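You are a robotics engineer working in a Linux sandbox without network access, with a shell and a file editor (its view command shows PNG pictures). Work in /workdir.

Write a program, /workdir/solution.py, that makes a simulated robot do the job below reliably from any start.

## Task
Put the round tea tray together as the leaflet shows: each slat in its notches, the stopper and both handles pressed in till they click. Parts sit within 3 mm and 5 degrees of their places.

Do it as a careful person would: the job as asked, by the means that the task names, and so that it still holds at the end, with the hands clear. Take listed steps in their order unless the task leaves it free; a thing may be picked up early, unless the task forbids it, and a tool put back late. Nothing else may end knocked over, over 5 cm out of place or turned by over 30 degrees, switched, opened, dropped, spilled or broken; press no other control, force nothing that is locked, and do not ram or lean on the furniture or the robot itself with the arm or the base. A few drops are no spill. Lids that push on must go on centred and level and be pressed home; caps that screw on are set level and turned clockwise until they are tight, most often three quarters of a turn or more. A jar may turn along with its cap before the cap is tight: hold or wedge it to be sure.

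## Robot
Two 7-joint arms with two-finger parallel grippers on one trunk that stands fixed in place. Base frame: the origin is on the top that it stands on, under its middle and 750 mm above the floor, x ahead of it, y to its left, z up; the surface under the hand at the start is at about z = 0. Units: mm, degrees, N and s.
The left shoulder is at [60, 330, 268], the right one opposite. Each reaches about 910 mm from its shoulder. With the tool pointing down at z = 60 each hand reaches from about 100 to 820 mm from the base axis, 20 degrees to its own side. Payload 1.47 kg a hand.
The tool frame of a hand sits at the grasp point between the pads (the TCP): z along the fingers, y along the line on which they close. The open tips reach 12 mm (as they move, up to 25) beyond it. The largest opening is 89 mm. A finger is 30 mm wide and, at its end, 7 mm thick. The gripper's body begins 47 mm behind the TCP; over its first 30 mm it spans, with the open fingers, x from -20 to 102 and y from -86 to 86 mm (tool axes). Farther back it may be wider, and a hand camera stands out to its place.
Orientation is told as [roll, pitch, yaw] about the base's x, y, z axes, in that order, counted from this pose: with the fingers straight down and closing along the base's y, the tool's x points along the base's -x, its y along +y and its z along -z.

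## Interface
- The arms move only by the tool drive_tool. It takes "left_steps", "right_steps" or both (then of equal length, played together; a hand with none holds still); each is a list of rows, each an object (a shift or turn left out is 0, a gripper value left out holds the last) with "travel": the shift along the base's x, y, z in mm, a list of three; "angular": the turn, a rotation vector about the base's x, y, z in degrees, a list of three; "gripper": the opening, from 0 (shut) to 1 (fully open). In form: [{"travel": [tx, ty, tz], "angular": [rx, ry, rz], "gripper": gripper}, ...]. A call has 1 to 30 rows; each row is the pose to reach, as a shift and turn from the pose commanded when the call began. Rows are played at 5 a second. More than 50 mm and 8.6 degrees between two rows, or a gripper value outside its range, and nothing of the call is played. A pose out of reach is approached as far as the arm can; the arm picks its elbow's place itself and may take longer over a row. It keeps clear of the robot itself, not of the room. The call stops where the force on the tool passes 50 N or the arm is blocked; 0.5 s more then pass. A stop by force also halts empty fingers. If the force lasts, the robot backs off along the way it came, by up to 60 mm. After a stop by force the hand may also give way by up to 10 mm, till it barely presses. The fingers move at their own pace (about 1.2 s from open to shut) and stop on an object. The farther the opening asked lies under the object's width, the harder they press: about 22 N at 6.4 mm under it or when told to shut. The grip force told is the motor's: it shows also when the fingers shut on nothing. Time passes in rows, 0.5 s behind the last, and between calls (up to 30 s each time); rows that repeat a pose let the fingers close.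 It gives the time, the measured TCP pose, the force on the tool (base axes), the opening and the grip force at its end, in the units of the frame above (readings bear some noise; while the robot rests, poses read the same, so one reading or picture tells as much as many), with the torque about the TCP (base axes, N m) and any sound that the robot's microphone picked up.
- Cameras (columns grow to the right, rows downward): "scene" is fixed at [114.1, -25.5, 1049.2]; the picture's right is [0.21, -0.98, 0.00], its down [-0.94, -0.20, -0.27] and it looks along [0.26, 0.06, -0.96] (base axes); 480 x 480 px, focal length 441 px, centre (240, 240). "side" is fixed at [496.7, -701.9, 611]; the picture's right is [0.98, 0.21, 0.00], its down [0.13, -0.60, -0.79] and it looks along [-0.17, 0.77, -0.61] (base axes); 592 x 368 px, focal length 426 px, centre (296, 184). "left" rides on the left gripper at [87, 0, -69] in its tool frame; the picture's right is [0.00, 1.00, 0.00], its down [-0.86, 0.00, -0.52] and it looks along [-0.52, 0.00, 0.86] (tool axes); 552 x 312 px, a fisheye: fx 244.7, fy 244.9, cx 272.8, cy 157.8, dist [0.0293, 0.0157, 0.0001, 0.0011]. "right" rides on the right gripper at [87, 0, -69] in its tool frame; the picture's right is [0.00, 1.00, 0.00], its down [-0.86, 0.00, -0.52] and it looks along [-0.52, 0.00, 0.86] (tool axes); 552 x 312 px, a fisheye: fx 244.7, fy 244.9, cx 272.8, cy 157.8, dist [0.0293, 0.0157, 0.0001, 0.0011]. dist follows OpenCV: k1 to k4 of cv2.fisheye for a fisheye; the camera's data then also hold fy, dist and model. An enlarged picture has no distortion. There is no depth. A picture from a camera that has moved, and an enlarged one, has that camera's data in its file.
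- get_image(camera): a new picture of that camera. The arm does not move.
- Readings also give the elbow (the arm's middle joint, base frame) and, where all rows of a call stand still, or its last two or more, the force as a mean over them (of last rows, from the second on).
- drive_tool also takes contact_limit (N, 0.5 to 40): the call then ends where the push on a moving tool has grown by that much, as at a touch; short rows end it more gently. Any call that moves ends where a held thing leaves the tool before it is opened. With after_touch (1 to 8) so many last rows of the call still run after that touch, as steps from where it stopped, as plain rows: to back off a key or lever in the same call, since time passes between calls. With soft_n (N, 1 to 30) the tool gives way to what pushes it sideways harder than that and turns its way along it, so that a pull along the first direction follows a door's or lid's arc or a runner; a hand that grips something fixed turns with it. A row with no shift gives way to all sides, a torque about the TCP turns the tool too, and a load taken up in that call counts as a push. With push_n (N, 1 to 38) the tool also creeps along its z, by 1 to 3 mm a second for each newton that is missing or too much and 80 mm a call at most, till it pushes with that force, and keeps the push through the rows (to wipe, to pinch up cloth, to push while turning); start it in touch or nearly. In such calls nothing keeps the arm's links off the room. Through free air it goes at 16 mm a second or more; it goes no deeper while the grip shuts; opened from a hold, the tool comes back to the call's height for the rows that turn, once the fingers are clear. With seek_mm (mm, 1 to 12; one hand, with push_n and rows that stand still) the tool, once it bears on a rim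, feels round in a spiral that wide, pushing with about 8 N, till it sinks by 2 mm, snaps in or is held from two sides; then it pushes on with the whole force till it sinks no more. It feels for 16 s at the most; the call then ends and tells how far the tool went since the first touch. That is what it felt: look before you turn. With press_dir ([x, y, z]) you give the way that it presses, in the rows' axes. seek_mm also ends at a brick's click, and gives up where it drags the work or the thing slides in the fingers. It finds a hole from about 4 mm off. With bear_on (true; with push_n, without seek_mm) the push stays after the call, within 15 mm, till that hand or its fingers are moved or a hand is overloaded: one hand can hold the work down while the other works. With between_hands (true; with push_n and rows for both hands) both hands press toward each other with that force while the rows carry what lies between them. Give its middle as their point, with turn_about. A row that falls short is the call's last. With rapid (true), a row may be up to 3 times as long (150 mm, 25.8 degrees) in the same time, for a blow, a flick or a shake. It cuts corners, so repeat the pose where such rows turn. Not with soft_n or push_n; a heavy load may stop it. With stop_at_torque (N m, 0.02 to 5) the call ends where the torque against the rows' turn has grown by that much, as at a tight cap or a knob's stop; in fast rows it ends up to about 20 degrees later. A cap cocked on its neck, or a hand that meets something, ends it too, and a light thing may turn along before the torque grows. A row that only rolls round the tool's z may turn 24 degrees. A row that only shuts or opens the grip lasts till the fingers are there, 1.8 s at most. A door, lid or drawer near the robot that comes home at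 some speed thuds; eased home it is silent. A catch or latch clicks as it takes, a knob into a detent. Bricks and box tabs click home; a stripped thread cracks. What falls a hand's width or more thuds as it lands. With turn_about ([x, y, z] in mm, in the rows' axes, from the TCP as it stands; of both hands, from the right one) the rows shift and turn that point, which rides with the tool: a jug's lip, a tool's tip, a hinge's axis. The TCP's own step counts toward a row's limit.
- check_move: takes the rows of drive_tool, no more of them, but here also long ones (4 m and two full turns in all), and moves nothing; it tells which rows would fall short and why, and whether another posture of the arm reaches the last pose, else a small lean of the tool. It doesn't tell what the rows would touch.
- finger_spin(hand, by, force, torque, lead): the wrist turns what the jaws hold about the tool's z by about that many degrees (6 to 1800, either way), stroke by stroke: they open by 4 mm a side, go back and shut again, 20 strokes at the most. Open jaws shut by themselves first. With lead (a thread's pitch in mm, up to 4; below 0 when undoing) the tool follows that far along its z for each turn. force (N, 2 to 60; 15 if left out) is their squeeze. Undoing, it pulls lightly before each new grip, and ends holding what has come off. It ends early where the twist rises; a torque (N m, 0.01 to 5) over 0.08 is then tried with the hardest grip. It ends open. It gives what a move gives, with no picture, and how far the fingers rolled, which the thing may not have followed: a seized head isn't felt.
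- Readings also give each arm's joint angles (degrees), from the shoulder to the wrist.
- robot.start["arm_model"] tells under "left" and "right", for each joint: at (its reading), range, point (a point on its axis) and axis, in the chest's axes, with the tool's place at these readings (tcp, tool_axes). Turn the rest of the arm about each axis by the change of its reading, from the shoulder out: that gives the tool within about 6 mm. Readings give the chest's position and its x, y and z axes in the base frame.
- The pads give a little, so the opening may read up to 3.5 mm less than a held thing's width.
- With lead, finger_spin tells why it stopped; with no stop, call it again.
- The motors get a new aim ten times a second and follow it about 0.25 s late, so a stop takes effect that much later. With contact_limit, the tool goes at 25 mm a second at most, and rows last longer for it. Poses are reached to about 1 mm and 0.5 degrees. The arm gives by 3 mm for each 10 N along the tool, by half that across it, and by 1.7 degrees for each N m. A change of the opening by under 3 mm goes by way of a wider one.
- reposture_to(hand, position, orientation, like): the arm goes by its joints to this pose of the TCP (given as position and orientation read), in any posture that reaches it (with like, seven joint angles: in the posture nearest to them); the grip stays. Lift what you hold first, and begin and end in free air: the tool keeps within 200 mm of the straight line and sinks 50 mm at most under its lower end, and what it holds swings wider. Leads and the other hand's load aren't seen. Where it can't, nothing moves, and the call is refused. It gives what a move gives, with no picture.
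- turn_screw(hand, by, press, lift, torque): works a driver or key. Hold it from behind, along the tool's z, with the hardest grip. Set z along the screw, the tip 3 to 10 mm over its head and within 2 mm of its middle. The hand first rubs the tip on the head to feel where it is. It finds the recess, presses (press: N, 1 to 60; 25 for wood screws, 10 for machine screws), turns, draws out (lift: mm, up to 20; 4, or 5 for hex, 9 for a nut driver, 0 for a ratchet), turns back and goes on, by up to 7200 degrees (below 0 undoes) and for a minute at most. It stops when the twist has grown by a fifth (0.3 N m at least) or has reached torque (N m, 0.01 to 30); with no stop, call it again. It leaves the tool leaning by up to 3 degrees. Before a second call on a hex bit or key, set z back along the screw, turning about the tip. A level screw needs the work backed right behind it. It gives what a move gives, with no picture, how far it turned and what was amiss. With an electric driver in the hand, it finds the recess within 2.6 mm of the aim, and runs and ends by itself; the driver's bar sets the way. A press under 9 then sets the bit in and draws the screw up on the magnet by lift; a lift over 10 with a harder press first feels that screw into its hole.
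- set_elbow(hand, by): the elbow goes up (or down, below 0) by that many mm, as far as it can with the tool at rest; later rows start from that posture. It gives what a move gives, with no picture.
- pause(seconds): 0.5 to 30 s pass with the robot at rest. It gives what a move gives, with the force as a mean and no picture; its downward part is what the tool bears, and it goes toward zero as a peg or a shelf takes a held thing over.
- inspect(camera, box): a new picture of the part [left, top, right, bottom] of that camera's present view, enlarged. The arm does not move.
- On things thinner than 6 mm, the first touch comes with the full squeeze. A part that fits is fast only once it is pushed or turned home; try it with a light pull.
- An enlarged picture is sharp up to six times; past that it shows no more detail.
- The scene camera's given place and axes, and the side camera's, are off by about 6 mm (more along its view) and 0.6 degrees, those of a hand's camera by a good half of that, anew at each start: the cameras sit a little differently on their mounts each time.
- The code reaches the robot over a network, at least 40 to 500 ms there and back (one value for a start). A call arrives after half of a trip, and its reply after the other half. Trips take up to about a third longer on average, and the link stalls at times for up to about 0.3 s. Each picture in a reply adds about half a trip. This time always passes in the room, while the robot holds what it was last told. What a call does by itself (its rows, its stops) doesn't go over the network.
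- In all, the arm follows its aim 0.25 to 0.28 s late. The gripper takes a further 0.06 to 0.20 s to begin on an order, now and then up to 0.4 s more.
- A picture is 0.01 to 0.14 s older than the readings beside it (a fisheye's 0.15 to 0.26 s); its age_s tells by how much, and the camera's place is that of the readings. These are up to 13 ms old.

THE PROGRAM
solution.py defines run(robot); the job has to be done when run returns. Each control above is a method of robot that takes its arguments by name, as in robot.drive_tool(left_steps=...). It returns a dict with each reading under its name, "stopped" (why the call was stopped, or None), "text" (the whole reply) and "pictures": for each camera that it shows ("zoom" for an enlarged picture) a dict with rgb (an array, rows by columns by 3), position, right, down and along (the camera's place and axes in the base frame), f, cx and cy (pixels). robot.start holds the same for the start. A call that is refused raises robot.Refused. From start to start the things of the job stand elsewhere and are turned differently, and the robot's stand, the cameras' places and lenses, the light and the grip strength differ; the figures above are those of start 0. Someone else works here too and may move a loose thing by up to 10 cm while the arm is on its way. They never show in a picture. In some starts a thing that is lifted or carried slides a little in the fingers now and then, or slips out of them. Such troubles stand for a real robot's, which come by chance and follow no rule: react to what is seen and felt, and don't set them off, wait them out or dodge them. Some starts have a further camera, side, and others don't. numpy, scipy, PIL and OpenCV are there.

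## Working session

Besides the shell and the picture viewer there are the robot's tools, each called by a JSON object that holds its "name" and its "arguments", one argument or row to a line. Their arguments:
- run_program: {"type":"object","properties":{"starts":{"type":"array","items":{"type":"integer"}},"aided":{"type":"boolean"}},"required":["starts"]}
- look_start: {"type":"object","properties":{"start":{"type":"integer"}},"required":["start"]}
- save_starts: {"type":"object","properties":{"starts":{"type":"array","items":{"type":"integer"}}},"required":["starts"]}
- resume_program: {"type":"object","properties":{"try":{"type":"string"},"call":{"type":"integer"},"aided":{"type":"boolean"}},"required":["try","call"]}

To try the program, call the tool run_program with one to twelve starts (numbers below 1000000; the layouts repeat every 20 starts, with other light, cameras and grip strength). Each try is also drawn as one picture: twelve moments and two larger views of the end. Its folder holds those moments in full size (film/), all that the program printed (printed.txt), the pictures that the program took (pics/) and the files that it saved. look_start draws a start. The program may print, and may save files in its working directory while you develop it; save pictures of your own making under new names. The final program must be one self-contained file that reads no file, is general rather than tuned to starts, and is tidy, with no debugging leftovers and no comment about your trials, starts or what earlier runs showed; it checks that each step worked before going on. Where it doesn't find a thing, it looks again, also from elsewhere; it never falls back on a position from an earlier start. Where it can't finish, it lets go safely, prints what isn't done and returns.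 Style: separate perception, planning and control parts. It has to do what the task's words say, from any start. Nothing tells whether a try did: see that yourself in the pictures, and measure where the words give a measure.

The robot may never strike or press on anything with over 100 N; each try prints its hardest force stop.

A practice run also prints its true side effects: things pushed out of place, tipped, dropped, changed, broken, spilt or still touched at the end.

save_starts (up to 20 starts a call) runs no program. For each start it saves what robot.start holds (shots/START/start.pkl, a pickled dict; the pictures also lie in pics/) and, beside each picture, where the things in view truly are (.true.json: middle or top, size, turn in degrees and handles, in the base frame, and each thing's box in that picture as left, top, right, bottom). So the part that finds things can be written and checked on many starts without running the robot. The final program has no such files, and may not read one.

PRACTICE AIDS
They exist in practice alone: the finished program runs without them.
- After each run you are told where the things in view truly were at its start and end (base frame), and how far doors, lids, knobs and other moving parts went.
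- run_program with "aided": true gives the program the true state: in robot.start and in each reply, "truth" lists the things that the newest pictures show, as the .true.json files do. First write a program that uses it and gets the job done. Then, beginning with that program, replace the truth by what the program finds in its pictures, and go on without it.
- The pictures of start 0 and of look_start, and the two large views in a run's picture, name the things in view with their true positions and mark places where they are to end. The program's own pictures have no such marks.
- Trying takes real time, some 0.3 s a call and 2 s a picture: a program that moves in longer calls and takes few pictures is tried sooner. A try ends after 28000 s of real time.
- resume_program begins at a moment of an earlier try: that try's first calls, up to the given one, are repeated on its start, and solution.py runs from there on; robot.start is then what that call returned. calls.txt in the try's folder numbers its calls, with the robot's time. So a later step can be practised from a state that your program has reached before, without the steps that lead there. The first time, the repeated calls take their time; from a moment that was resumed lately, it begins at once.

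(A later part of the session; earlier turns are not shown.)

View /tmp/a.png

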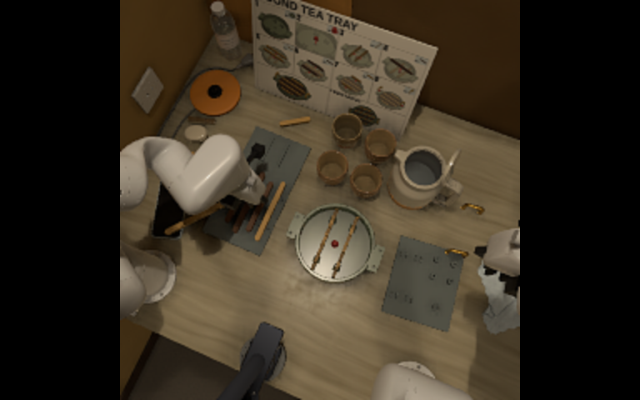

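```bash
cd /workdir && ls && wc -l src/* && cat src/00_head* src/10_geometry* src/20_shapes*
```

```text
__pycache__
b.sh
build.sh
build_x.sh
dev
f.sh
fits.pkl
lg.sh
log.txt
mont.py
old
pics
runs
shots
solution.py
src
start0
truths.py
    20 src/00_head.py
   140 src/10_geometry.py
   211 src/20_shapes.py
   488 src/30_perception.py
   282 src/40_planning.py
   288 src/45_bench.py
   204 src/50_control.py
   536 src/60_job.py
  2169 total
"""Puts the round tea tray together in the leaflet's order.

The hand cameras survey the table, are calibrated on the tub and then measure
each part before it is gripped, in the fingers and after it is fitted. A part
that lies the wrong way up is passed from one hand to the other.

Sections: geometry, shapes, perception, planning, control, the job.
"""
import itertools
import re
from contextlib import suppress
from dataclasses import dataclass
from functools import lru_cache, partial

import cv2
import numpy as np
from scipy import ndimage
from scipy.optimize import linear_sum_assignment
from scipy.spatial import ConvexHull, cKDTree
from scipy.spatial.transform import Rotation
# ======================================================================
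# Geometry: poses are 4 x 4 matrices, lengths mm, angles degrees
# ======================================================================

X, Y, Z = np.eye(3)
TOOL_DOWN = np.diag([-1.0, 1.0, -1.0])


def unit(v):
    v = np.asarray(v, float)
    return v / np.maximum(np.linalg.norm(v, axis=-1, keepdims=True), 1e-9)


def rot(vector):
    """Rotation matrix of a rotation vector in degrees."""
    return Rotation.from_rotvec(np.asarray(vector, float), degrees=True).as_matrix()


def rotvec(matrix):
    return Rotation.from_matrix(matrix).as_rotvec(degrees=True)


def pose(position=(0, 0, 0), rotation=None):
    T = np.eye(4)
    T[:3, 3] = position
    if rotation is not None:
        T[:3, :3] = rotation
    return T


def spin(vector):
    return pose(rotation=rot(vector))


def inv(T):
    return pose(-T[:3, :3].T @ T[:3, 3], T[:3, :3].T)


def apply(T, points):
    return np.asarray(points, float) @ T[:3, :3].T + T[:3, 3]


def shifted(T, shift):
    return pose(shift) @ T


def nudged(T, step):
    """T moved in its own frame by three shifts and a rotation vector."""
    return T @ pose(step[:3], rot(step[3:]))


def swung(T, point, turn):
    """T turned about a point."""
    return pose(point) @ spin(turn) @ pose(-point) @ T


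def blend(A, B, share):
    """The pose that share of the straight way from A to B."""
    turn = rotvec(B[:3, :3] @ A[:3, :3].T)
    return pose(A[:3, 3] + share * (B[:3, 3] - A[:3, 3]), rot(share * turn) @ A[:3, :3])


def gap(A, B):
    """Distance and angle between two poses."""
    return np.linalg.norm(A[:3, 3] - B[:3, 3]), np.linalg.norm(rotvec(A[:3, :3].T @ B[:3, :3]))


def angle_between(a, b):
    return np.degrees(np.arccos(np.clip(unit(a) @ unit(b), -1, 1)))


def heading(v):
    return np.degrees(np.arctan2(v[1], v[0]))


def roll_pitch_yaw(R):
    yaw = heading(R[:, 0])
    R = rot(-yaw * Z) @ R
    return [float(angle) for angle in (heading((R[1, 1], -R[1, 2])), heading((R[0, 0], -R[2, 0])), yaw)]


def frame_from(x=None, y=None, z=None):
    """Rotation with two given axes; z, or else x, is kept exactly."""
    if z is not None:
        z = unit(z)
        y = unit(np.cross(z, x if x is not None else np.cross(y, z)))
        return np.column_stack([np.cross(y, z), y, z])
    x = unit(x)
    z = unit(np.cross(x, y))
    return np.column_stack([x, np.cross(z, x), z])


def tool_rotation(yaw, pitch=0.0):
    """Fingers down, turned by yaw; a positive pitch points the hand camera more steeply down."""
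    return rot(yaw * Z) @ rot(pitch * Y) @ TOOL_DOWN


def ring(radius, z, count, centre=(0, 0)):
    t = np.linspace(0, 2 * np.pi, count, endpoint=False)
    return np.column_stack([centre[0] + radius * np.cos(t), centre[1] + radius * np.sin(t), np.full(count, float(z))])


class Boxes:
    """Boxes along the axes of one frame, each given as (x0, x1, y0, y1, z0, z1)."""

    def __init__(self, limits, T=None):
        self.limits = np.asarray(limits, float).reshape(-1, 3, 2)
        self.low, self.high = self.limits.min(2), self.limits.max(2)
        self.T = np.eye(4) if T is None else T

    def at(self, T):
        return Boxes(self.limits, T)

    def distance(self, points):
        """Signed distance of each point from the nearest box."""
        p = apply(inv(self.T), points)[:, None]
        out = np.maximum(self.low - p, p - self.high)
        return (np.linalg.norm(np.maximum(out, 0), axis=2) + np.minimum(out.max(2), 0)).min(1)

    def hides(self, points, eye, margin=0.0):
        """Which points a box covers as seen from eye."""
        back = inv(self.T)
        origin = apply(back, eye)
        ray = (apply(back, points) - origin)[:, None] + 1e-9
        a, b = (self.low - margin - origin) / ray, (self.high + margin - origin) / ray
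        enter, leave = np.minimum(a, b).max(2), np.maximum(a, b).min(2)
        return ((enter < leave) & (enter < 1) & (enter > 0)).any(1)

    def corners(self):
        pick = np.array(list(itertools.product((0, 1), repeat=3)), bool)
        return apply(self.T, np.where(pick[None], self.high[:, None], self.low[:, None]))

    def surface(self, step):
        """Points on the boxes' faces."""
        clouds = []
        for low, high in zip(self.low, self.high):
            lines = [np.linspace(a, b, int(np.ceil((b - a) / step)) + 1) for a, b in zip(low, high)]
            p = np.stack(np.meshgrid(*lines, indexing="ij"), -1).reshape(-1, 3)
            clouds.append(p[((p == low) | (p == high)).any(1)])
        return apply(self.T, np.vstack(clouds))
# ======================================================================
# Shapes: the gripper, the tub and the parts, with the ways to hold them
# ======================================================================

FULL_OPENING = 89.0
HALF_FINGER = 15.5
CAMERA_MOUNT = pose((86.7, 0, -69.2), frame_from(x=Y, z=(-0.5177, 0, 0.8556)))


def tip_reach(opening):
    """How far the finger tips stand beyond the TCP."""
    return np.sqrt(55.0 ** 2 - (opening / 2 - 9) ** 2) - 30.2


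def gripper_boxes(opening):
    """The gripper in its tool frame; the first four boxes are the fingers."""
    y, tip, x = opening / 2, tip_reach(opening), HALF_FINGER
    fingers = [(-x, x, s * y, s * (y + 7), tip - 40, tip) for s in (1, -1)]
    fingers += [(-9, 9, s * (y + 7), s * (y + 13.5), tip - 40, tip - 10.5) for s in (1, -1)]
    linkage = [(-x, x, s * max(y - 8, 0), s * (y + 19), tip - 56, tip - 38) for s in (1, -1)]
    linkage += [(-x, x, -52 - 0.38 * opening, 52 + 0.38 * opening, -85, tip - 54)]
    body = [(-22, 30, -52, 52, -80, -46), (-38, 38, -52, 52, -175, -78), (-57, -33, -16, 16, -119, -80),
            (70, 110, -14, 14, -98, -62), (30, 85, -14, 14, -125, -80), (-38, 38, -38, 38, -250, -175)]
    return Boxes(fingers + linkage + body)


@lru_cache(maxsize=64)
def gripper_skin(opening):
    """Points on the gripper, dense on the fingers."""
    limits = gripper_boxes(opening).limits
    return np.vstack([Boxes(limits[:4]).surface(4), Boxes(limits[4:7]).surface(12), Boxes(limits[7:]).surface(22)])


def tint(red=0.0, yellow=0.0, light=0.0):
    """Weights on log R, G, B that measure red over green, green over blue, and brightness."""
    return np.array([red, yellow - red, -yellow], np.float32) + np.float32(light / 3)


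LIGHT = tint(light=1)
# A finish is the tint by which it stands out, and the range of its red against its yellow.
PALE, DARK = (tint(0.3, 0.8, 0.18), (-9, 0.055)), (tint(1, -0.2, 0.06), (0.035, 0.6))
BRASS, RED = (tint(0, 0.7, 0.12), (-9, 0.07)), (tint(0.6, -0.2, 0), (0.45, 9))


def block(x0, x1, y0, y1, z0, z1):
    return np.array(list(itertools.product((x0, x1), (y0, y1), (z0, z1))), float)


def turned(*profile, x=0.0):
    """Corners of an upright round piece with the given (radius, height) rings."""
    return np.vstack([ring(radius, z, 24, (x, 0)) for radius, z in profile])


@dataclass(eq=False)
class Grip:
    T: np.ndarray       # the tool in the part's frame
    width: float
    cost: float
    fits: bool          # the part can be fitted in this grip


def grips(point, approach, closing, width, cost=0.0, fits=False, leans=(0, 15, -15, 30, -30)):
    """Grips whose finger tips reach down to point, both ways round and leaning about the closing line."""
    found = []
    for sign, lean in itertools.product((1, -1), leans):
        upright = frame_from(y=sign * np.asarray(closing), z=approach)
        R = upright @ rot(lean * Y)
        low_corner = -np.sign(lean) * HALF_FINGER * R[:, 0]
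        aside = low_corner @ upright[:, 0] * (1 - 0.8 * min(abs(lean) / 30, 1))
        tips = np.asarray(point, float) - low_corner + aside * upright[:, 0]
        found.append(Grip(pose(tips - tip_reach(width) * R[:, 2], R), width, cost + (lean / 20) ** 2, fits))
    return found


class Shape:
    """A part as convex pieces about its middle: x along it, z up when it is fitted."""

    def __init__(self, name, finish, pieces, symmetries, holds):
        self.name, self.kind, self.pieces, self.symmetries = name, name.split()[-1], pieces, symmetries
        self.tint, self.shade = finish
        self.long = self.kind in ("slat", "bearer")
        self.corners = np.vstack(pieces)
        self.size = np.ptp(self.corners, axis=0)
        self.grips = sorted(holds, key=lambda grip: grip.cost)
        self.skin = np.vstack([self._skin(piece) for piece in pieces])
        self.outline = self.skin[np.unique(np.floor(self.skin / 5), axis=0, return_index=True)[1]]

    @staticmethod
    def _skin(piece):
        lines = [np.linspace(a, b, int((b - a) / 1.2) + 2) for a, b in zip(piece.min(0), piece.max(0))]
        grid = np.stack(np.meshgrid(*lines), -1).reshape(-1, 3)
        faces = ConvexHull(piece).equations
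        outside = (grid @ faces[:, :3].T + faces[:, 3]).max(1)
        return grid[(outside < 0.1) & (outside > -1.2)]

    def resembles(self, other):
        return other is self or (self.long and other.long)

    def lying_at(self, position, turn):
        """The ways in which the part may rest at a place; turn is the heading of a long part."""
        ways = {"slat": [(turn, 0), (turn, 90)],
                "bearer": [(turn, roll) for roll in (0, 90, -90, 180)],
                "handle": [(yaw, roll) for yaw in range(0, 360, 30) for roll in (0, 90) if roll or yaw < 180],
                "stopper": [(0, 0), (0, 180)] + [(yaw, roll) for yaw in range(0, 360, 45) for roll in (40, 100)]}
        return [pose(position, rot(yaw * Z) @ rot(roll * X)) for yaw, roll in ways[self.kind]]

    def error(self, A, B):
        """Distance and angle between two poses of the part, allowing for its symmetry."""
        if self.kind == "stopper":
            return gap(A, B)[0], angle_between(A[:3, 2], B[:3, 2])
        return min((gap(A @ S, B) for S in self.symmetries), key=lambda pair: pair[1])


HALF_TURN = [pose(), spin(180 * Z)]
NOTCH_PITCH = 23.0


def slat(name, finish, length):
    profile = (5.8, -7), (6.5, -6.3), (6.5, 6.3), (5.8, 7)
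    pieces = [np.vstack([turned(*profile, x=s * (length / 2 - 6.5)) for s in (1, -1)])]
    holds = []
    for x, s in itertools.product((0, 15, -15, 35, -35, 50, -50), (1, -1)):
        if abs(x) < length / 2 - 5:
            holds += grips((x, 0, 0), -s * Z, Y, 13, (x / 20) ** 2, fits=True)
            holds += grips((x, -s, 0), -s * Y, Z, 14, abs(abs(x) - 40) / 8)
    return Shape(name, finish, pieces, HALF_TURN + [spin(180 * X), spin(180 * Y)], holds)


def bearer():
    pieces = [block(-79, 79, -4, 4, -12, 6)]
    for middle in NOTCH_PITCH * np.arange(-3.5, 4):
        a, b = np.clip([middle - 4.6, middle + 4.6], -79, 79)
        top = np.where(np.abs([a, b]) < 79, [a + 1.5, b - 1.5], [a, b])
        pieces.append(np.vstack([block(a, b, -4, 4, 5, 10.5), block(*top, -4, 4, 11, 12)]))
    holds = []
    for x in (0, 15, -15, 28, -28):
        holds += grips((x, 0, -2), -Z, Y, 8, (x / 20) ** 2, fits=True)
    for x, s in itertools.product((23, -23, 46, -46, 68, -68), (1, -1)):
        holds += grips((x, -2 * s, 0), -s * Y, Z, 24, abs(abs(x) - 46) / 15, leans=(0, 10, -10))
        holds += grips((x, 0, 2 * s), s * Z, Y, 8, abs(abs(x) - 46) / 15)
    return Shape("bearer", PALE, pieces, HALF_TURN, holds)


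def handle():
    def section(s, angle):
        out = np.array([s * np.cos(np.radians(angle)), 0, np.sin(np.radians(angle))])
        return np.array([s * 11, 0, 7.5]) + 10 * out + ring(4, 0, 16)[:, :2] @ np.array([out, Y])

    pieces = [np.vstack([section(1, 90), section(-1, 90)])]
    for s in (1, -1):
        pieces += [np.vstack([section(s, a), section(s, a + 22.5)]) for a in np.arange(0, 90, 22.5)]
        pieces += [turned((r, z0), (r, z1), x=21 * s) for r, z0, z1 in ((4, -12, 7.5), (5.5, -14.5, -11.5), (3, -21.5, -14))]
    holds = []
    for s in (1, -1):
        holds += grips((8 * s, 0, 0), -Z, Y, 8, fits=True, leans=(0, 15, -15, 30, -30, 40, -40))
        holds += grips((5 * s, 0, 0), -Z, Y, 8, 0.3, fits=True, leans=(0, 15, -15))
        holds += grips((0, -3 * s, 5), -s * Y, X, 50, leans=(0, 10, -10, 20, -20))
        holds += grips((0, -3 * s, 9), -s * Y, X, 50, 1, leans=(0, 10, -10))
        holds += grips((0, -3 * s, -14), -s * Y, X, 53, 2, leans=(0, 10, -10))
        holds += grips((0, -3 * s, 17.5), -s * Y, Z, 8, 3, leans=(22, -22, 30, -30, 40, -40))
    holds += grips((0, 0, -6), -Z, X, 50, 5, fits=True)
    return Shape("handle", BRASS, pieces, HALF_TURN, holds)


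def stopper():
    pieces = [turned((3.8, -11), (4.6, -10.2), (4.6, -4)), turned((9.5, -5), (9.5, -2)), turned((7, -3), (7, 9.5), (5.8, 11))]
    turns = [spin(angle * Z) for angle in range(0, 360, 30)]
    holds = grips((0, 0, -0.5), -Z, Y, 14, fits=True, leans=(0, 15, 22, 30, 37, 44))
    holds += grips((0, 0, 3.5), -Z, Y, 14, 1, fits=True, leans=(0, 20))
    holds += grips((0, 0, -1), Z, Y, 19, leans=(0, 20))
    holds += grips((0, 0, -6), Z, Y, 9, 1, leans=(0,))
    holds += grips((-5, 0, -15), -X, Y, 19, leans=(0,))
    holds += grips((-5.5, 0, -3.5), -X, Y, 19, 1, leans=(25, -25, 35, -35, 45, -45))
    holds = [Grip(S @ grip.T, grip.width, grip.cost, grip.fits) for grip in holds for S in turns]
    return Shape("stopper", RED, pieces, turns, holds)


STOPPER, BEARER, HANDLE = stopper(), bearer(), handle()
SLATS = [slat("longest dark slat", DARK, 168), slat("long pale slat", PALE, 161),
         slat("short dark slat", DARK, 138), slat("short pale slat", PALE, 84)]

# The tub's frame: x along the bearers, y from ear to ear, z up from the table.
TUB_RADIUS, TUB_HEIGHT, TUB_FLOOR = 95.0, 42.0, 10.0
BEARER_Y, HOLE_X, HOLE_Y = 26.3, 21.0, 106.1


@dataclass(eq=False)
class Place:
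    """Where a part belongs in the tub's frame; it enters its seat depth mm above that."""
    shape: Shape
    T: np.ndarray
    depth: float
    clicks: bool = False


def leaflet():
    """The places in the order in which they are filled."""
    places = [Place(STOPPER, pose((0, 0, TUB_FLOOR + 5)), 6, clicks=True)]
    places += [Place(BEARER, pose((0, s * BEARER_Y, TUB_FLOOR + 12)), 12) for s in (1, -1)]
    for notch in (0, 1, -1, 2, -2, 3, -3):
        places.append(Place(SLATS[abs(notch)], pose((notch * NOTCH_PITCH, 0, TUB_FLOOR + 25), rot(90 * Z)), 6))
    return places + [Place(HANDLE, pose((0, s * HOLE_Y, TUB_HEIGHT + 13.3)), 8, clicks=True) for s in (1, -1)]


@lru_cache(maxsize=1)
def tub_skin():
    """Points over the tub's floor, rim and ears."""
    x, y = np.mgrid[-96:96:0.7, -116:116:0.7].reshape(2, -1)
    radius = np.hypot(x, y)
    inside = (radius < TUB_RADIUS) | ((np.abs(x) < 32) & (np.abs(y) < 115.2))
    return np.column_stack([x, y, np.where(radius > 88, TUB_HEIGHT, TUB_FLOOR)])[inside]
```

```bash
cd /workdir && cat src/30_perception*
```

```text
# ======================================================================
# Perception: pictures, tall things, the tub and the parts
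# ======================================================================

class View:
    """An enlarged picture of a hand camera, with the grippers that may cover things in it."""

    def __init__(self, picture, T, hand, shields):
        self.mounted, self.hand, self.shields = T, hand, shields
        self.f, self.centre = picture["f"], np.array([picture["cx"], picture["cy"]]) - 0.5
        self.log = np.log(cv2.GaussianBlur(picture["rgb"].astype(np.float32), (0, 0), 0.7) + 6)
        self.size = np.array(self.log.shape[1::-1])

    @property
    def T(self):
        return nudged(self.mounted, self.hand.camera_error)

    def project(self, points, T=None):
        """Pixels of the points, and the mm that a pixel spans there."""
        seen = apply(inv(self.T if T is None else T), points)
        scale = np.maximum(seen[..., 2], 1) / self.f
        return self.centre + seen[..., :2] / scale[..., None], scale

    def rays(self, pixels):
        return np.concatenate([(pixels - self.centre) / self.f, np.ones_like(pixels[..., :1])], -1) @ self.T[:3, :3].T

    def sample(self, pixels, image=None):
        pixels = pixels.astype(np.float32)
        return cv2.remap(self.log if image is None else image, pixels[..., 0], pixels[..., 1], cv2.INTER_LINEAR,
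                         borderMode=cv2.BORDER_REPLICATE)

    def open_mask(self):
        """The pixels that no gripper covers."""
        mask = np.ones(self.size[::-1], np.uint8)
        for shield in self.shields:
            for corners in shield.corners():
                cut = np.linspace(corners[:, None], corners[None], 9).reshape(-1, 3)
                pixels, scale = self.project(cut)
                pixels = pixels[scale * self.f > 20]
                if len(pixels) > 2:
                    cv2.fillConvexPoly(mask, cv2.convexHull(pixels.astype(np.int32)), 0)
        mask[[0, -1]] = mask[:, [0, -1]] = 0
        return cv2.erode(mask, np.ones((15, 15), np.uint8))

    def shows(self, points, pixels):
        shown = ((pixels > 4) & (pixels < self.size - 5)).all(1)
        for shield in self.shields:
            shown &= ~shield.hides(points, self.T[:3, 3], 0.3)
        return shown


class Plan:
    """A level grid over the table, on which pictures are laid."""

    def __init__(self, views, height, cell=2.0):
        feet = np.array([view.T[:2, 3] for view in views])
        self.corner, self.cell = np.maximum(feet.min(0) - 380, (60, -700)), cell
        counts = (np.minimum(feet.max(0) + 300, (720, 700)) - self.corner) / cell
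        self.points = self.place(np.moveaxis(np.indices(counts.astype(int)), 0, -1), height)
        self.layers = []
        for view in views:
            pixels = view.project(self.points)[0]
            self.layers.append((view.sample(pixels), view.sample(pixels, view.open_mask()) > 0))

    def place(self, cells, height):
        cells = np.asarray(cells, float)
        return np.concatenate([self.corner + self.cell * cells, np.full_like(cells[..., :1], height)], -1)

    def cells(self, points):
        return (points[..., :2] - self.corner) / self.cell

    def fuse(self, measure):
        """Mean of a measure over the pictures, where the better lit ones count more."""
        total, weight = 0.0, 1e-6
        for log, seen in self.layers:
            if seen.any():
                light = log @ LIGHT
                share = seen * np.exp(2 * cv2.blur(light - np.median(light[seen]), (9, 9)))
                total, weight = total + share * measure(log, seen), weight + share
        return (total / weight).astype(np.float32)


def clutter_map(views):
    """A function that tells how much detail the table shows at some points; bare table has least."""
    def detail(log, _):
        return np.abs(cv2.GaussianBlur(log, (0, 0), 0.8) - cv2.GaussianBlur(log, (0, 0), 3)).max(2)

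    plan = Plan(views, 0, cell=2.5)
    amount = plan.fuse(detail)
    amount = cv2.blur(np.where(amount > 0, amount, amount.max() / 4), (17, 17))
    return lambda points: ndimage.map_coordinates(amount, plan.cells(points).T, order=0, cval=1).mean()


def tall_points(views, floor=48.0):
    """Points on things taller than the parts, by a plane sweep through nearby pictures."""
    def texture(view):
        small = cv2.resize(view.log, None, fx=0.5, fy=0.5, interpolation=cv2.INTER_AREA)
        detail = small - cv2.GaussianBlur(small, (0, 0), 2.5)
        return np.dstack([detail @ LIGHT, view.open_mask()[::2, ::2]])

    main, eye = views[0], views[0].T[:3, 3]
    (own, seen), others = np.moveaxis(texture(main), 2, 0), [(view, texture(view)) for view in views[1:]]
    rays = main.rays(2 * np.moveaxis(np.indices(own.shape)[::-1], 0, -1) + 0.5)
    heights = eye[2] - 1 / np.linspace(1 / (eye[2] + 150), 1 / (eye[2] - 310), 90)
    frame = np.array([(0, 0), (0, 99), (99, 99), (99, 0)])
    energy, costs = cv2.blur(own * own, (7, 7)), []
    for height in heights:
        corners = rays[frame[:, 1], frame[:, 0]]
        corners = eye + corners * (height - eye[2]) / corners[:, 2:]
        worst = 0
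        for view, image in others:
            warp = cv2.getPerspectiveTransform(np.float32(view.project(corners)[0] - 0.5) / 2, np.float32(frame))
            theirs, covered = np.moveaxis(cv2.warpPerspective(image, warp, own.shape[::-1]), 2, 0)
            cost = cv2.blur((own - theirs) ** 2, (7, 7)) / (energy + cv2.blur(theirs * theirs, (7, 7)) + 1e-4)
            worst = np.maximum(worst, np.where(covered > 0.99, cost, -1 if height < floor and height > -10 else 1))
        costs.append(worst)
    costs = np.array(costs, np.float32)
    best, least = costs.argmin(0), costs.min(0)
    rival = np.where(np.abs(np.arange(len(heights))[:, None, None] - best) > 3, costs, 1).min(0)
    low = costs[heights < floor - 12].min(0)
    sure = (seen > 0) & (energy > 3e-4) & (least < 0.2) & (least < 0.7 * rival) & (least < 0.5 * low)
    sure &= (heights[best] > floor) & (best < len(heights) - 1)
    points = eye + rays[sure] * ((heights[best[sure]] - eye[2]) / rays[sure][:, 2])[:, None]
    return points[cKDTree(points).query_ball_point(points, 12, return_length=True) >= 25] if sure.any() else points


def solid_points(points, least=120):
    """The points without the small specks among them."""
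    if not len(points):
        return points
    cells = ((points[:, :2] - points[:, :2].min(0)) // 8).astype(int)
    filled = np.zeros(cells.max(0) + 1, bool)
    filled[tuple(cells.T)] = True
    labels = ndimage.label(filled, np.ones((3, 3)))[0][tuple(cells.T)]
    return points[np.bincount(labels)[labels] >= least]


@dataclass(eq=False)
class Fit:
    T: np.ndarray
    shape: Shape = None
    support: float = 0.0        # share of the model's edges that the pictures bear out
    length: float = 0.0         # mm of edge seen in a picture, on average
    mount: np.ndarray = None
    measured: bool = False      # from close by

    @property
    def cloud(self):
        return apply(self.T, self.shape.skin)

    def on_table(self):
        """The pose, raised if it reaches below the table."""
        return shifted(self.T, max(-self.cloud[:, 2].min(), 0) * Z)

    def box(self, margin=0.0):
        size = self.shape.size / 2 + margin
        return Boxes(np.column_stack([-size, size]), self.T)


OUTLINE_MOVES = np.float32(list(itertools.product(*[np.linspace(-0.85, 0.85, 13)] * 2, *[np.linspace(-0.4, 0.4, 5)] * 2)))


def common_move(steps, pixels, normals):
    """Index along each normal under the shift, swell and turn of the whole outline that meets most edges."""
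    count = steps.shape[1] // 2
    spokes = pixels - pixels.mean(0)
    spokes /= np.linalg.norm(spokes, axis=1).max()
    effects = np.column_stack([normals, (spokes * normals).sum(1), (spokes[:, ::-1] * (1, -1) * normals).sum(1)])
    some = slice(None, None, len(steps) // 110 + 1)
    table = np.pad(np.minimum(steps[some], 0.2), ((0, 0), (2 * count,) * 2)).astype(np.float32)
    index = np.float32(count * effects[some]) @ OUTLINE_MOVES.T
    index += np.float32(3 * count + 0.5 + table.shape[1] * np.arange(len(table)))[:, None]
    gain = table.take(index.astype(np.int32)).mean(0) * (1 - 0.08 * (OUTLINE_MOVES ** 2).sum(1))
    return count * (1 + effects @ OUTLINE_MOVES[gain.argmax()])


def find_steps(view, pixels, normals, weights, reach, together):
    """Offset in pixels and strength of the best edge along each normal.

    With LIGHT any step in brightness counts, else a fall of the tint outward."""
    stride = max(reach / 10, 0.7)
    count, width = int(np.ceil(reach / stride)), 2 if weights is LIGHT else 3
    offsets = stride * np.arange(-count - width - 1, count + width + 2)
    lines = pixels[:, None] + offsets[:, None] * normals[:, None]
    aside = 1.5 * normals[:, None, ::-1] * (1, -1)
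    profile = sum(view.sample(lines + k * aside) for k in (-1, 0, 1)) @ weights / 3
    if weights is not LIGHT:
        behind = np.median(profile[:, -count // 2 - width:], axis=1, keepdims=True)
        profile = 0.3 * np.tanh(np.maximum(profile - behind, -0.05) / 0.3)
    steps = ndimage.correlate1d(profile, np.r_[np.ones(width), 0, -np.ones(width)] / width)[:, width:-width]
    steps = np.abs(steps) if weights is LIGHT else steps
    inner, index = steps[:, 1:-1], np.arange(2 * count + 1)
    if together:
        near = np.exp(-((index - common_move(inner, pixels, normals)[:, None]) / 2) ** 2)
    else:
        near = 1 - 0.4 * (index / count - 1) ** 2
    peaks = (inner >= steps[:, :-2]) & (inner >= steps[:, 2:])
    best, rows = (inner * peaks * near).argmax(1), np.arange(len(steps))
    before, peak, after = (steps[rows, best + k] for k in range(3))
    between = np.clip((before - after) / np.minimum(2 * (before - 2 * peak + after), -1e-6), -0.5, 0.5)
    return stride * (best - count + between), np.maximum(peak, 0) * peaks[rows, best]


def fit_edges(edges, T, views, weights, reaches, freedom, axes=None, calibrate=False):
    """Moves a model from pose T until its edges lie on those in the pictures.

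    edges(T, view, camera) gives the edge points, their pixels, outward normals and spacing.
    reaches are the search distances of the rounds, and freedom is how far the model may shift
    and turn along axes. With calibrate, the error of the camera's mount is fitted as well."""
    axes = np.eye(3) if axes is None else axes
    mount = (4, 4, 4, 0.5, 0.5, 0.5)
    spread = np.r_[freedom, 0.3, np.full(3 * len(views), 0.3), mount if calibrate else []]
    state, fit = np.zeros(len(spread)), Fit(T)
    contrast = 0.08 if weights is LIGHT else 0.12
    for reach in reaches:
        blocks = []
        for index, view in enumerate(views):
            jitter = slice(7 + 3 * index, 10 + 3 * index)
            camera = shifted(nudged(view.T, state[-6:]) if calibrate else view.T, state[jitter])
            points, pixels, normals, spacing = edges(T, view, camera)
            if len(points) < 8:
                continue
            scale = view.project(points, camera)[1]
            offsets, strength = find_steps(view, pixels, normals, weights, max(reach / scale.mean(), 2.5), reach > 6)
            slope = -((pixels - view.centre) * normals).sum(1) / view.f
            across = np.column_stack([normals, slope]) @ camera[:3, :3].T
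            J = np.zeros((len(points), len(state)))
            J[:, :6] = np.hstack([across @ axes, np.radians(np.cross(points - T[:3, 3], across)) @ axes])
            J[:, 6], J[:, jitter] = scale * (weights is not LIGHT), -across
            if calibrate:
                lever = np.radians(np.cross(points - camera[:3, 3], across))
                J[:, -6:] = -np.hstack([across @ camera[:3, :3], lever @ camera[:3, :3]])
            blocks.append((J, offsets * scale - J[:, 6] * state[6], np.minimum(strength / contrast, 1),
                           np.maximum(0.8 * scale, 0.3), np.broadcast_to(spacing, len(points))))
        if not blocks:
            return Fit(T)
        J, miss, trust, blur, spacing = map(np.concatenate, zip(*blocks))
        step = np.zeros(len(state))
        for loose in (0.8, 0.4, 0.2, 0.12):
            width = np.maximum(loose * reach, blur)
            weight = trust ** 2 * spacing / spacing.mean() / (1 + ((miss - J @ step) / width) ** 2) ** 2 / (3 * blur ** 2)
            step = np.linalg.solve((J.T * weight) @ J + np.diag(spread ** -2), J.T @ (weight * miss) - state / spread ** 2)
        state += step
        T = pose(T[:3, 3] + axes @ step[:3], rot(axes @ step[3:6]) @ T[:3, :3])
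        borne = trust * np.exp(-0.5 * ((miss - J @ step) / blur) ** 2)
        fit = Fit(T, None, np.average(borne, weights=spacing), spacing.sum() / len(views), mount=state[-6:])
    return fit


@lru_cache(maxsize=1)
def tub_lines():
    """The tub's sharp edges as points with their directions."""
    ear = TUB_HEIGHT - 0.35
    circles = [(88.1, TUB_HEIGHT - 0.15, 70, (0, 0)), (86.1, TUB_FLOOR, 70, (0, 0)), (5.0, TUB_FLOOR - 1.5, 16, (0, 0))]
    circles += [(3.4, ear, 14, (a * HOLE_X, b * HOLE_Y)) for a in (1, -1) for b in (1, -1)]
    lines = [(ring(*circle), np.cross(Z, ring(1, 0, circle[2]))) for circle in circles]
    sides = ((-30, 115.1), (30, 115.1), 24), ((31.9, 96), (31.9, 113), 12), ((-31.9, 96), (-31.9, 113), 12)
    for s, (a, b, count) in itertools.product((1, -1), sides):
        a, b = np.r_[s * np.array(a), ear], np.r_[s * np.array(b), ear]
        lines.append((np.linspace(a, b, count), np.tile(unit(b - a), (count, 1))))
    return tuple(map(np.vstack, zip(*lines)))


def tub_edges(T, view, camera, covers=()):
    points, along = tub_lines()
    eye = apply(inv(T), camera[:3, 3])
    at_rim = points + (eye - points) * ((TUB_HEIGHT - points[:, 2]) / (eye[2] - points[:, 2]))[:, None]
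    sunk = points[:, 2] <= TUB_FLOOR
    rim = ~sunk & (np.hypot(points[:, 0], points[:, 1]) < 90)
    shown = ~(sunk & (np.hypot(at_rim[:, 0], at_rim[:, 1]) > 85.5))
    shown &= ~(rim & (((eye - points) * unit(points * (1, 1, 0))).sum(1) > -17))
    points, along = apply(T, points), along @ T[:3, :3].T
    pixels = view.project(points, camera)[0]
    shown &= view.shows(points, pixels)
    for cover in covers:
        shown &= ~cover.hides(points, camera[:3, 3], 1.5)
    normals = unit(view.project(points + 0.1 * along, camera)[0] - pixels)[:, ::-1] * (1, -1)
    return points[shown], pixels[shown], normals[shown], 3.0


def measure_tub(T, views, covers=(), rough=False, turn=10.0, calibrate=False):
    """The tub's pose from a guess at it, which may be rough, and off by about turn degrees."""
    reaches = ((14, 10, 7, 4, 3) if rough else ()) + (2.5, 2, 1.5, 1, 1)
    freedom = (20, 20, 0.2, 0.03, 0.03, turn)
    return fit_edges(partial(tub_edges, covers=covers), T, views, LIGHT, reaches, freedom, calibrate=calibrate)


def spot_tub(views):
    """The tub's rough pose, from its green rim and ears, or None."""
    def green(log, seen):
        lit = seen & (log @ LIGHT > np.median((log @ LIGHT)[seen]) - 0.3)
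        red, yellow = (v - np.median(v[lit]) for v in (log @ tint(red=1), log @ tint(yellow=1)))
        return (red < -0.06) & (yellow > -0.13)

    plan = Plan(views, TUB_HEIGHT - 4)
    mask = plan.fuse(green)
    x, y = np.indices((121, 121)) * plan.cell - 60 * plan.cell
    radius = np.hypot(x, y)
    rim, around = (radius > 84) & (radius < TUB_RADIUS), (radius > 97) & (radius < 112)
    match = cv2.filter2D(mask, -1, np.float32(rim / rim.sum() - around / around.sum()), borderType=cv2.BORDER_CONSTANT)
    if match.max() < 0.33:
        return None
    centre = plan.place(np.unravel_index(match.argmax(), match.shape), 0)
    ear = np.array([(x, s * y, 0) for x in range(-30, 31, 4) for y in (100, 104, 108, 112) for s in (1, -1)])
    options = [pose(centre, rot(angle * Z)) for angle in range(-90, 90)]
    return max(options, key=lambda T: ndimage.map_coordinates(mask, plan.cells(apply(T, ear)).T, order=1).sum())


def silhouette(T, view, camera, shape, covers=()):
    """Points along the outline of a part, as a camera sees it."""
    corners = apply(T, shape.corners)
    flat, scale = view.project(corners, camera)
    flat = np.clip(flat, -3000, 3000).astype(np.float32)
    firsts = np.cumsum([0] + [len(piece) for piece in shape.pieces])
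    hulls = [a + cv2.convexHull(flat[a:b], returnPoints=False)[:, 0] for a, b in zip(firsts, firsts[1:])]
    a, b = np.concatenate(hulls), np.concatenate([np.roll(hull, -1) for hull in hulls])
    lengths = np.linalg.norm(flat[b] - flat[a], axis=1) * (scale[a] + scale[b]) / 2
    ends = np.cumsum(lengths)
    spacing = max(2 * scale.mean(), shape.size.max() / 120, 0.6)
    along = np.arange(spacing / 2, ends[-1], spacing)
    edge = np.searchsorted(ends, along)
    a, b = a[edge], b[edge]
    points = corners[b] + ((ends[edge] - along) / lengths[edge])[:, None] * (corners[a] - corners[b])
    pixels = view.project(points, camera)[0]
    normals = unit(flat[b] - flat[a])[:, ::-1] * (1, -1)
    shown = view.shows(points, pixels)
    if len(hulls) > 1:
        body = np.zeros(view.size[::-1], np.uint8)
        for hull in hulls:
            cv2.fillConvexPoly(body, np.rint(flat[hull] * 8).astype(np.int32), 255, shift=3)
        shown &= view.sample((pixels + 2.2 * normals)[None], body)[0] < 100
    for cover in covers:
        shown[shown] = ~cover.hides(points[shown], camera[:3, 3], 0.3)
    at_end = np.abs((points[shown] - T[:3, 3]) @ T[:3, 0]) > max(shape.size[0] / 2 - 9, 30)
    return points[shown], pixels[shown], normals[shown], spacing * (1 + 4 * at_end)


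def fit_part(shape, T, views, reaches, rise=20.0, freedom=None, axes=None, covers=()):
    """Fits a part's outline. Unless a freedom is given, it may slide over the table, move up or down
    by about rise, and turn as far as its form lets that be seen."""
    if freedom is None:
        freedom = (20, 20, rise, *{"slat": (1.5, 10, 15), "bearer": (8, 8, 10)}.get(shape.kind, (20, 20, 20)))
        axes = rot(heading(T[:, 0]) * Z)
    fit = fit_edges(partial(silhouette, shape=shape, covers=covers), T, views, shape.tint, reaches, freedom, axes)
    fit.shape = shape
    return fit


def colour_agrees(fit, views, slack=0.0):
    """Whether a fitted part has the colour of its kind: red, dark wood, or yellowish."""
    points, shades = apply(fit.T, fit.shape.outline), []
    for view in views:
        pixels = view.project(points)[0]
        pixels = pixels[view.shows(points, pixels)]
        if len(pixels) > 5:
            colour = np.median(view.sample(pixels[None])[0], 0) - np.median(view.log[::8, ::8], (0, 1)) / 2
            shades += [colour @ tint(1, -0.6)] * len(pixels)
    low, high = fit.shape.shade
    return bool(shades) and low - slack < np.median(shades) < high + slack


def best_views(views, point, count):
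    """The pictures that show a point best, from different sides."""
    chosen = []
    around = point + np.vstack([ring(50, 0, 6), ring(12, 0, 6)])
    shown = {view: view.shows(around, view.project(around)[0]).mean() for view in views}
    for view in sorted(views, key=lambda view: np.linalg.norm(view.T[:3, 3] - point) / (shown[view] + 1e-3)):
        if shown[view] > 0.4 and all(np.linalg.norm(view.T[:3, 3] - other.T[:3, 3]) > 45 for other in chosen):
            chosen.append(view)
    return chosen[:count]


def best_fit(shape, guesses, views, reaches, keep=3, **options):
    """The best fit from several guesses, of which the poor ones are dropped early."""
    early = sorted((fit_part(shape, T, views, reaches[:2], **options) for T in guesses), key=lambda fit: -fit.support)
    return max((fit_part(shape, fit.T, views, reaches[2:], **options) for fit in early[:keep]), key=lambda fit: fit.support)


def measure_part(rough, views, covers, shapes):
    """A loose part's pose from close pictures, or None. Each way in which it may lie is tried, and for a long part
    each long one among the shapes, laid from either end. If it was taken for the first shape, that has the doubt."""
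    fits = []
    for shape in filter(rough.shape.resembles, dict.fromkeys(shapes)):
        excess = (shape.size[0] - rough.shape.size[0]) / 2
        guesses = [rough.T] * (shape is rough.shape)
        for x in (excess, -excess) if abs(excess) > 2 else (0,):
            guesses += shape.lying_at(apply(rough.T, x * X), heading(rough.T[:, 0]))
        fit = best_fit(shape, guesses, views, (9, 5, 3, 2, 2, 2), keep=5 if shape is rough.shape else 2, rise=8,
                       covers=covers)
        if fit.support > 0.45 and colour_agrees(fit, views, 0.07 * (fit.support > 0.65)):
            fits.append(fit)
    fit = max(fits, key=lambda fit: fit.support + 0.05 * (fit.shape is rough.shape is shapes[0]), default=None)
    if fit:
        fit.measured, fit.T = True, fit.on_table()
        if fit.shape is STOPPER:
            fit.T = pose(fit.T[:3, 3], frame_from(x=Z + 0.2 * X, z=fit.T[:3, 2]))
    return fit


def measure_held(shape, guess, tool, width, views):
    """The pose of a part that may have slid between the pads of a tool, mainly in their own plane."""
    rock, centre = 6 if width > 40 else 1.2, pose(tip_reach(width) * Z)
    slides = [pose((x, 0, z), rot(turn * Y)) for x, z, turn in
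              ((0, 0, 0), (9, 0, 0), (-9, 0, 0), (0, 6, 0), (0, 0, 12), (0, 0, -12))]
    guesses = [tool @ centre @ slide @ inv(tool @ centre) @ guess for slide in slides]
    return best_fit(shape, guesses, views, (7, 5, 3, 2, 1.5, 1, 1), freedom=(6, 0.4, 4, rock, 8, rock), axes=tool[:3, :3])


def check_held(shape, guess, tool, view):
    """The pose of a part in a tool from the tool's own camera, which cannot tell its depth or its pitch."""
    return fit_part(shape, guess, [view], (4, 3, 2, 1.5, 1), freedom=(3, 0.4, 0.02, 0.1, 0.02, 1), axes=tool[:3, :3])


def measure_fitted(shape, T, views, covers):
    """The pose of a part at or near its place T."""
    freedom = (20, 20, 8, 0.02 if shape.long else 10, 10, 15)
    return best_fit(shape, [T, shifted(T, 5 * Z)], views, (4, 3, 2, 1.5, 1.5), freedom=freedom, axes=T[:3, :3], covers=covers)


def likely_poses(shape, plan, mark):
    """Yields guesses at a part's pose for each peak of the match between its top view and a map of its tint."""
    size = int(shape.size.max() / 2 / plan.cell) + 7
    poses = [spin(turn * Z) for turn in range(0, 180, 4)] if shape.long else shape.lying_at((0, 0, 0), 0)
    around = np.moveaxis(np.indices((2 * size + 1,) * 2), 0, -1) * plan.cell - size * plan.cell
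    matches = []
    for T in poses:
        body = np.ones(around.shape[:2], np.uint8)
        body[tuple(np.rint(apply(T, shape.skin[::3])[:, :2] / plan.cell).astype(int).T + size)] = 0
        off = cv2.distanceTransform(body, cv2.DIST_L2, 3) * plan.cell
        body, halo = off < 1, (off > 5) & (off < 11)
        kernel = np.float32(body / body.sum() - 0.6 * halo / halo.sum())
        matches.append(cv2.filter2D(mark, -1, kernel, borderType=cv2.BORDER_CONSTANT))
    matches = np.array(matches)
    match = matches.max(0)
    while match.max() > 0.1:
        peak = np.unravel_index(match.argmax(), match.shape)
        position, order = plan.place(peak, 16), np.argsort(-matches[:, peak[0], peak[1]])
        best = shifted(poses[order[0]], position)
        yield shape.lying_at(position, heading(best[:, 0])) if shape.long else [shifted(poses[k], position) for k in order[:5]]
        local = np.abs(apply(inv(best), plan.points)[..., :2])
        match[(local < (shape.size[0] / 2, 12)).all(2) if shape.long else np.linalg.norm(plan.points - position, axis=2) < 20] = 0


def overlap(fit, other):
    """Share of one part that lies where the other does, seen from above."""
    distances = cKDTree(apply(other.T, other.shape.outline)[:, :2]).query(apply(fit.T, fit.shape.outline)[:, :2])[0]
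    return np.mean(distances < 4)


def share_out(fits, wanted):
    """Picks among rival fits, at most one to a place, those that best make up the wanted shapes."""
    places = []
    for fit in sorted(fits, key=lambda fit: -fit.support):
        place = next((place for place in places if max(overlap(fit, place[0]), overlap(place[0], fit)) > 0.4), None)
        place.append(fit) if place else places.append([fit])
    table = [[next((fit for fit in place if fit.shape is shape), None) for shape in wanted] for place in places]
    worth = np.reshape([fit.support if fit else 0 for row in table for fit in row], (len(places), len(wanted)))
    return [table[row][column] for row, column in zip(*linear_sum_assignment(-worth)) if table[row][column]]


def spot_parts(views, wanted, sought):
    """Rough fits of the wanted parts; sought tells for points whether a part may lie there."""
    plan = Plan(views, 17, cell=2.5)
    disc = cv2.getStructuringElement(cv2.MORPH_ELLIPSE, (17, 17))

    def narrow(shape, log, seen):
        value = cv2.GaussianBlur(log @ shape.tint, (0, 0), 0.6)
        ground = cv2.dilate(cv2.erode(np.where(seen, value, 9), disc), disc)
        return np.tanh(np.maximum(value - ground - 0.04, 0) / (0.6 if shape is STOPPER else 0.2))

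    free, found = sought(plan.points), []
    for group in ([BEARER, *SLATS[:3]], [SLATS[3]], [STOPPER], [HANDLE]):
        fits = []
        for shape in filter(wanted.count, group):
            mark = plan.fuse(partial(narrow, shape)) * free
            for count, guesses in enumerate(itertools.islice(likely_poses(shape, plan, mark), 14)):
                near, sure = best_views(views, guesses[0][:3, 3], 3), [fit for fit in fits if fit.support > 0.6]
                if count > 1 and len(group) == 1 and len(share_out(sure, [shape] * 2)) >= wanted.count(shape):
                    break
                if colour_agrees(Fit(guesses[0], shape), near) or not shape.long:
                    fit = best_fit(shape, guesses, near, (12, 7, 4, 3, 2.5), keep=2, rise=2.5)
                    if fit.support > 0.4 and -4 < fit.T[2, 3] < 45 and colour_agrees(fit, near):
                        fits.append(fit)
        for fit in share_out([fit for fit in fits if all(overlap(fit, other) < 0.4 for other in found)],
                             [shape for shape in wanted if shape in group]):
            found.append(fit)
            free &= cKDTree(fit.cloud[:, :2]).query(plan.points[..., :2], distance_upper_bound=9)[0] > 9
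    return found
```

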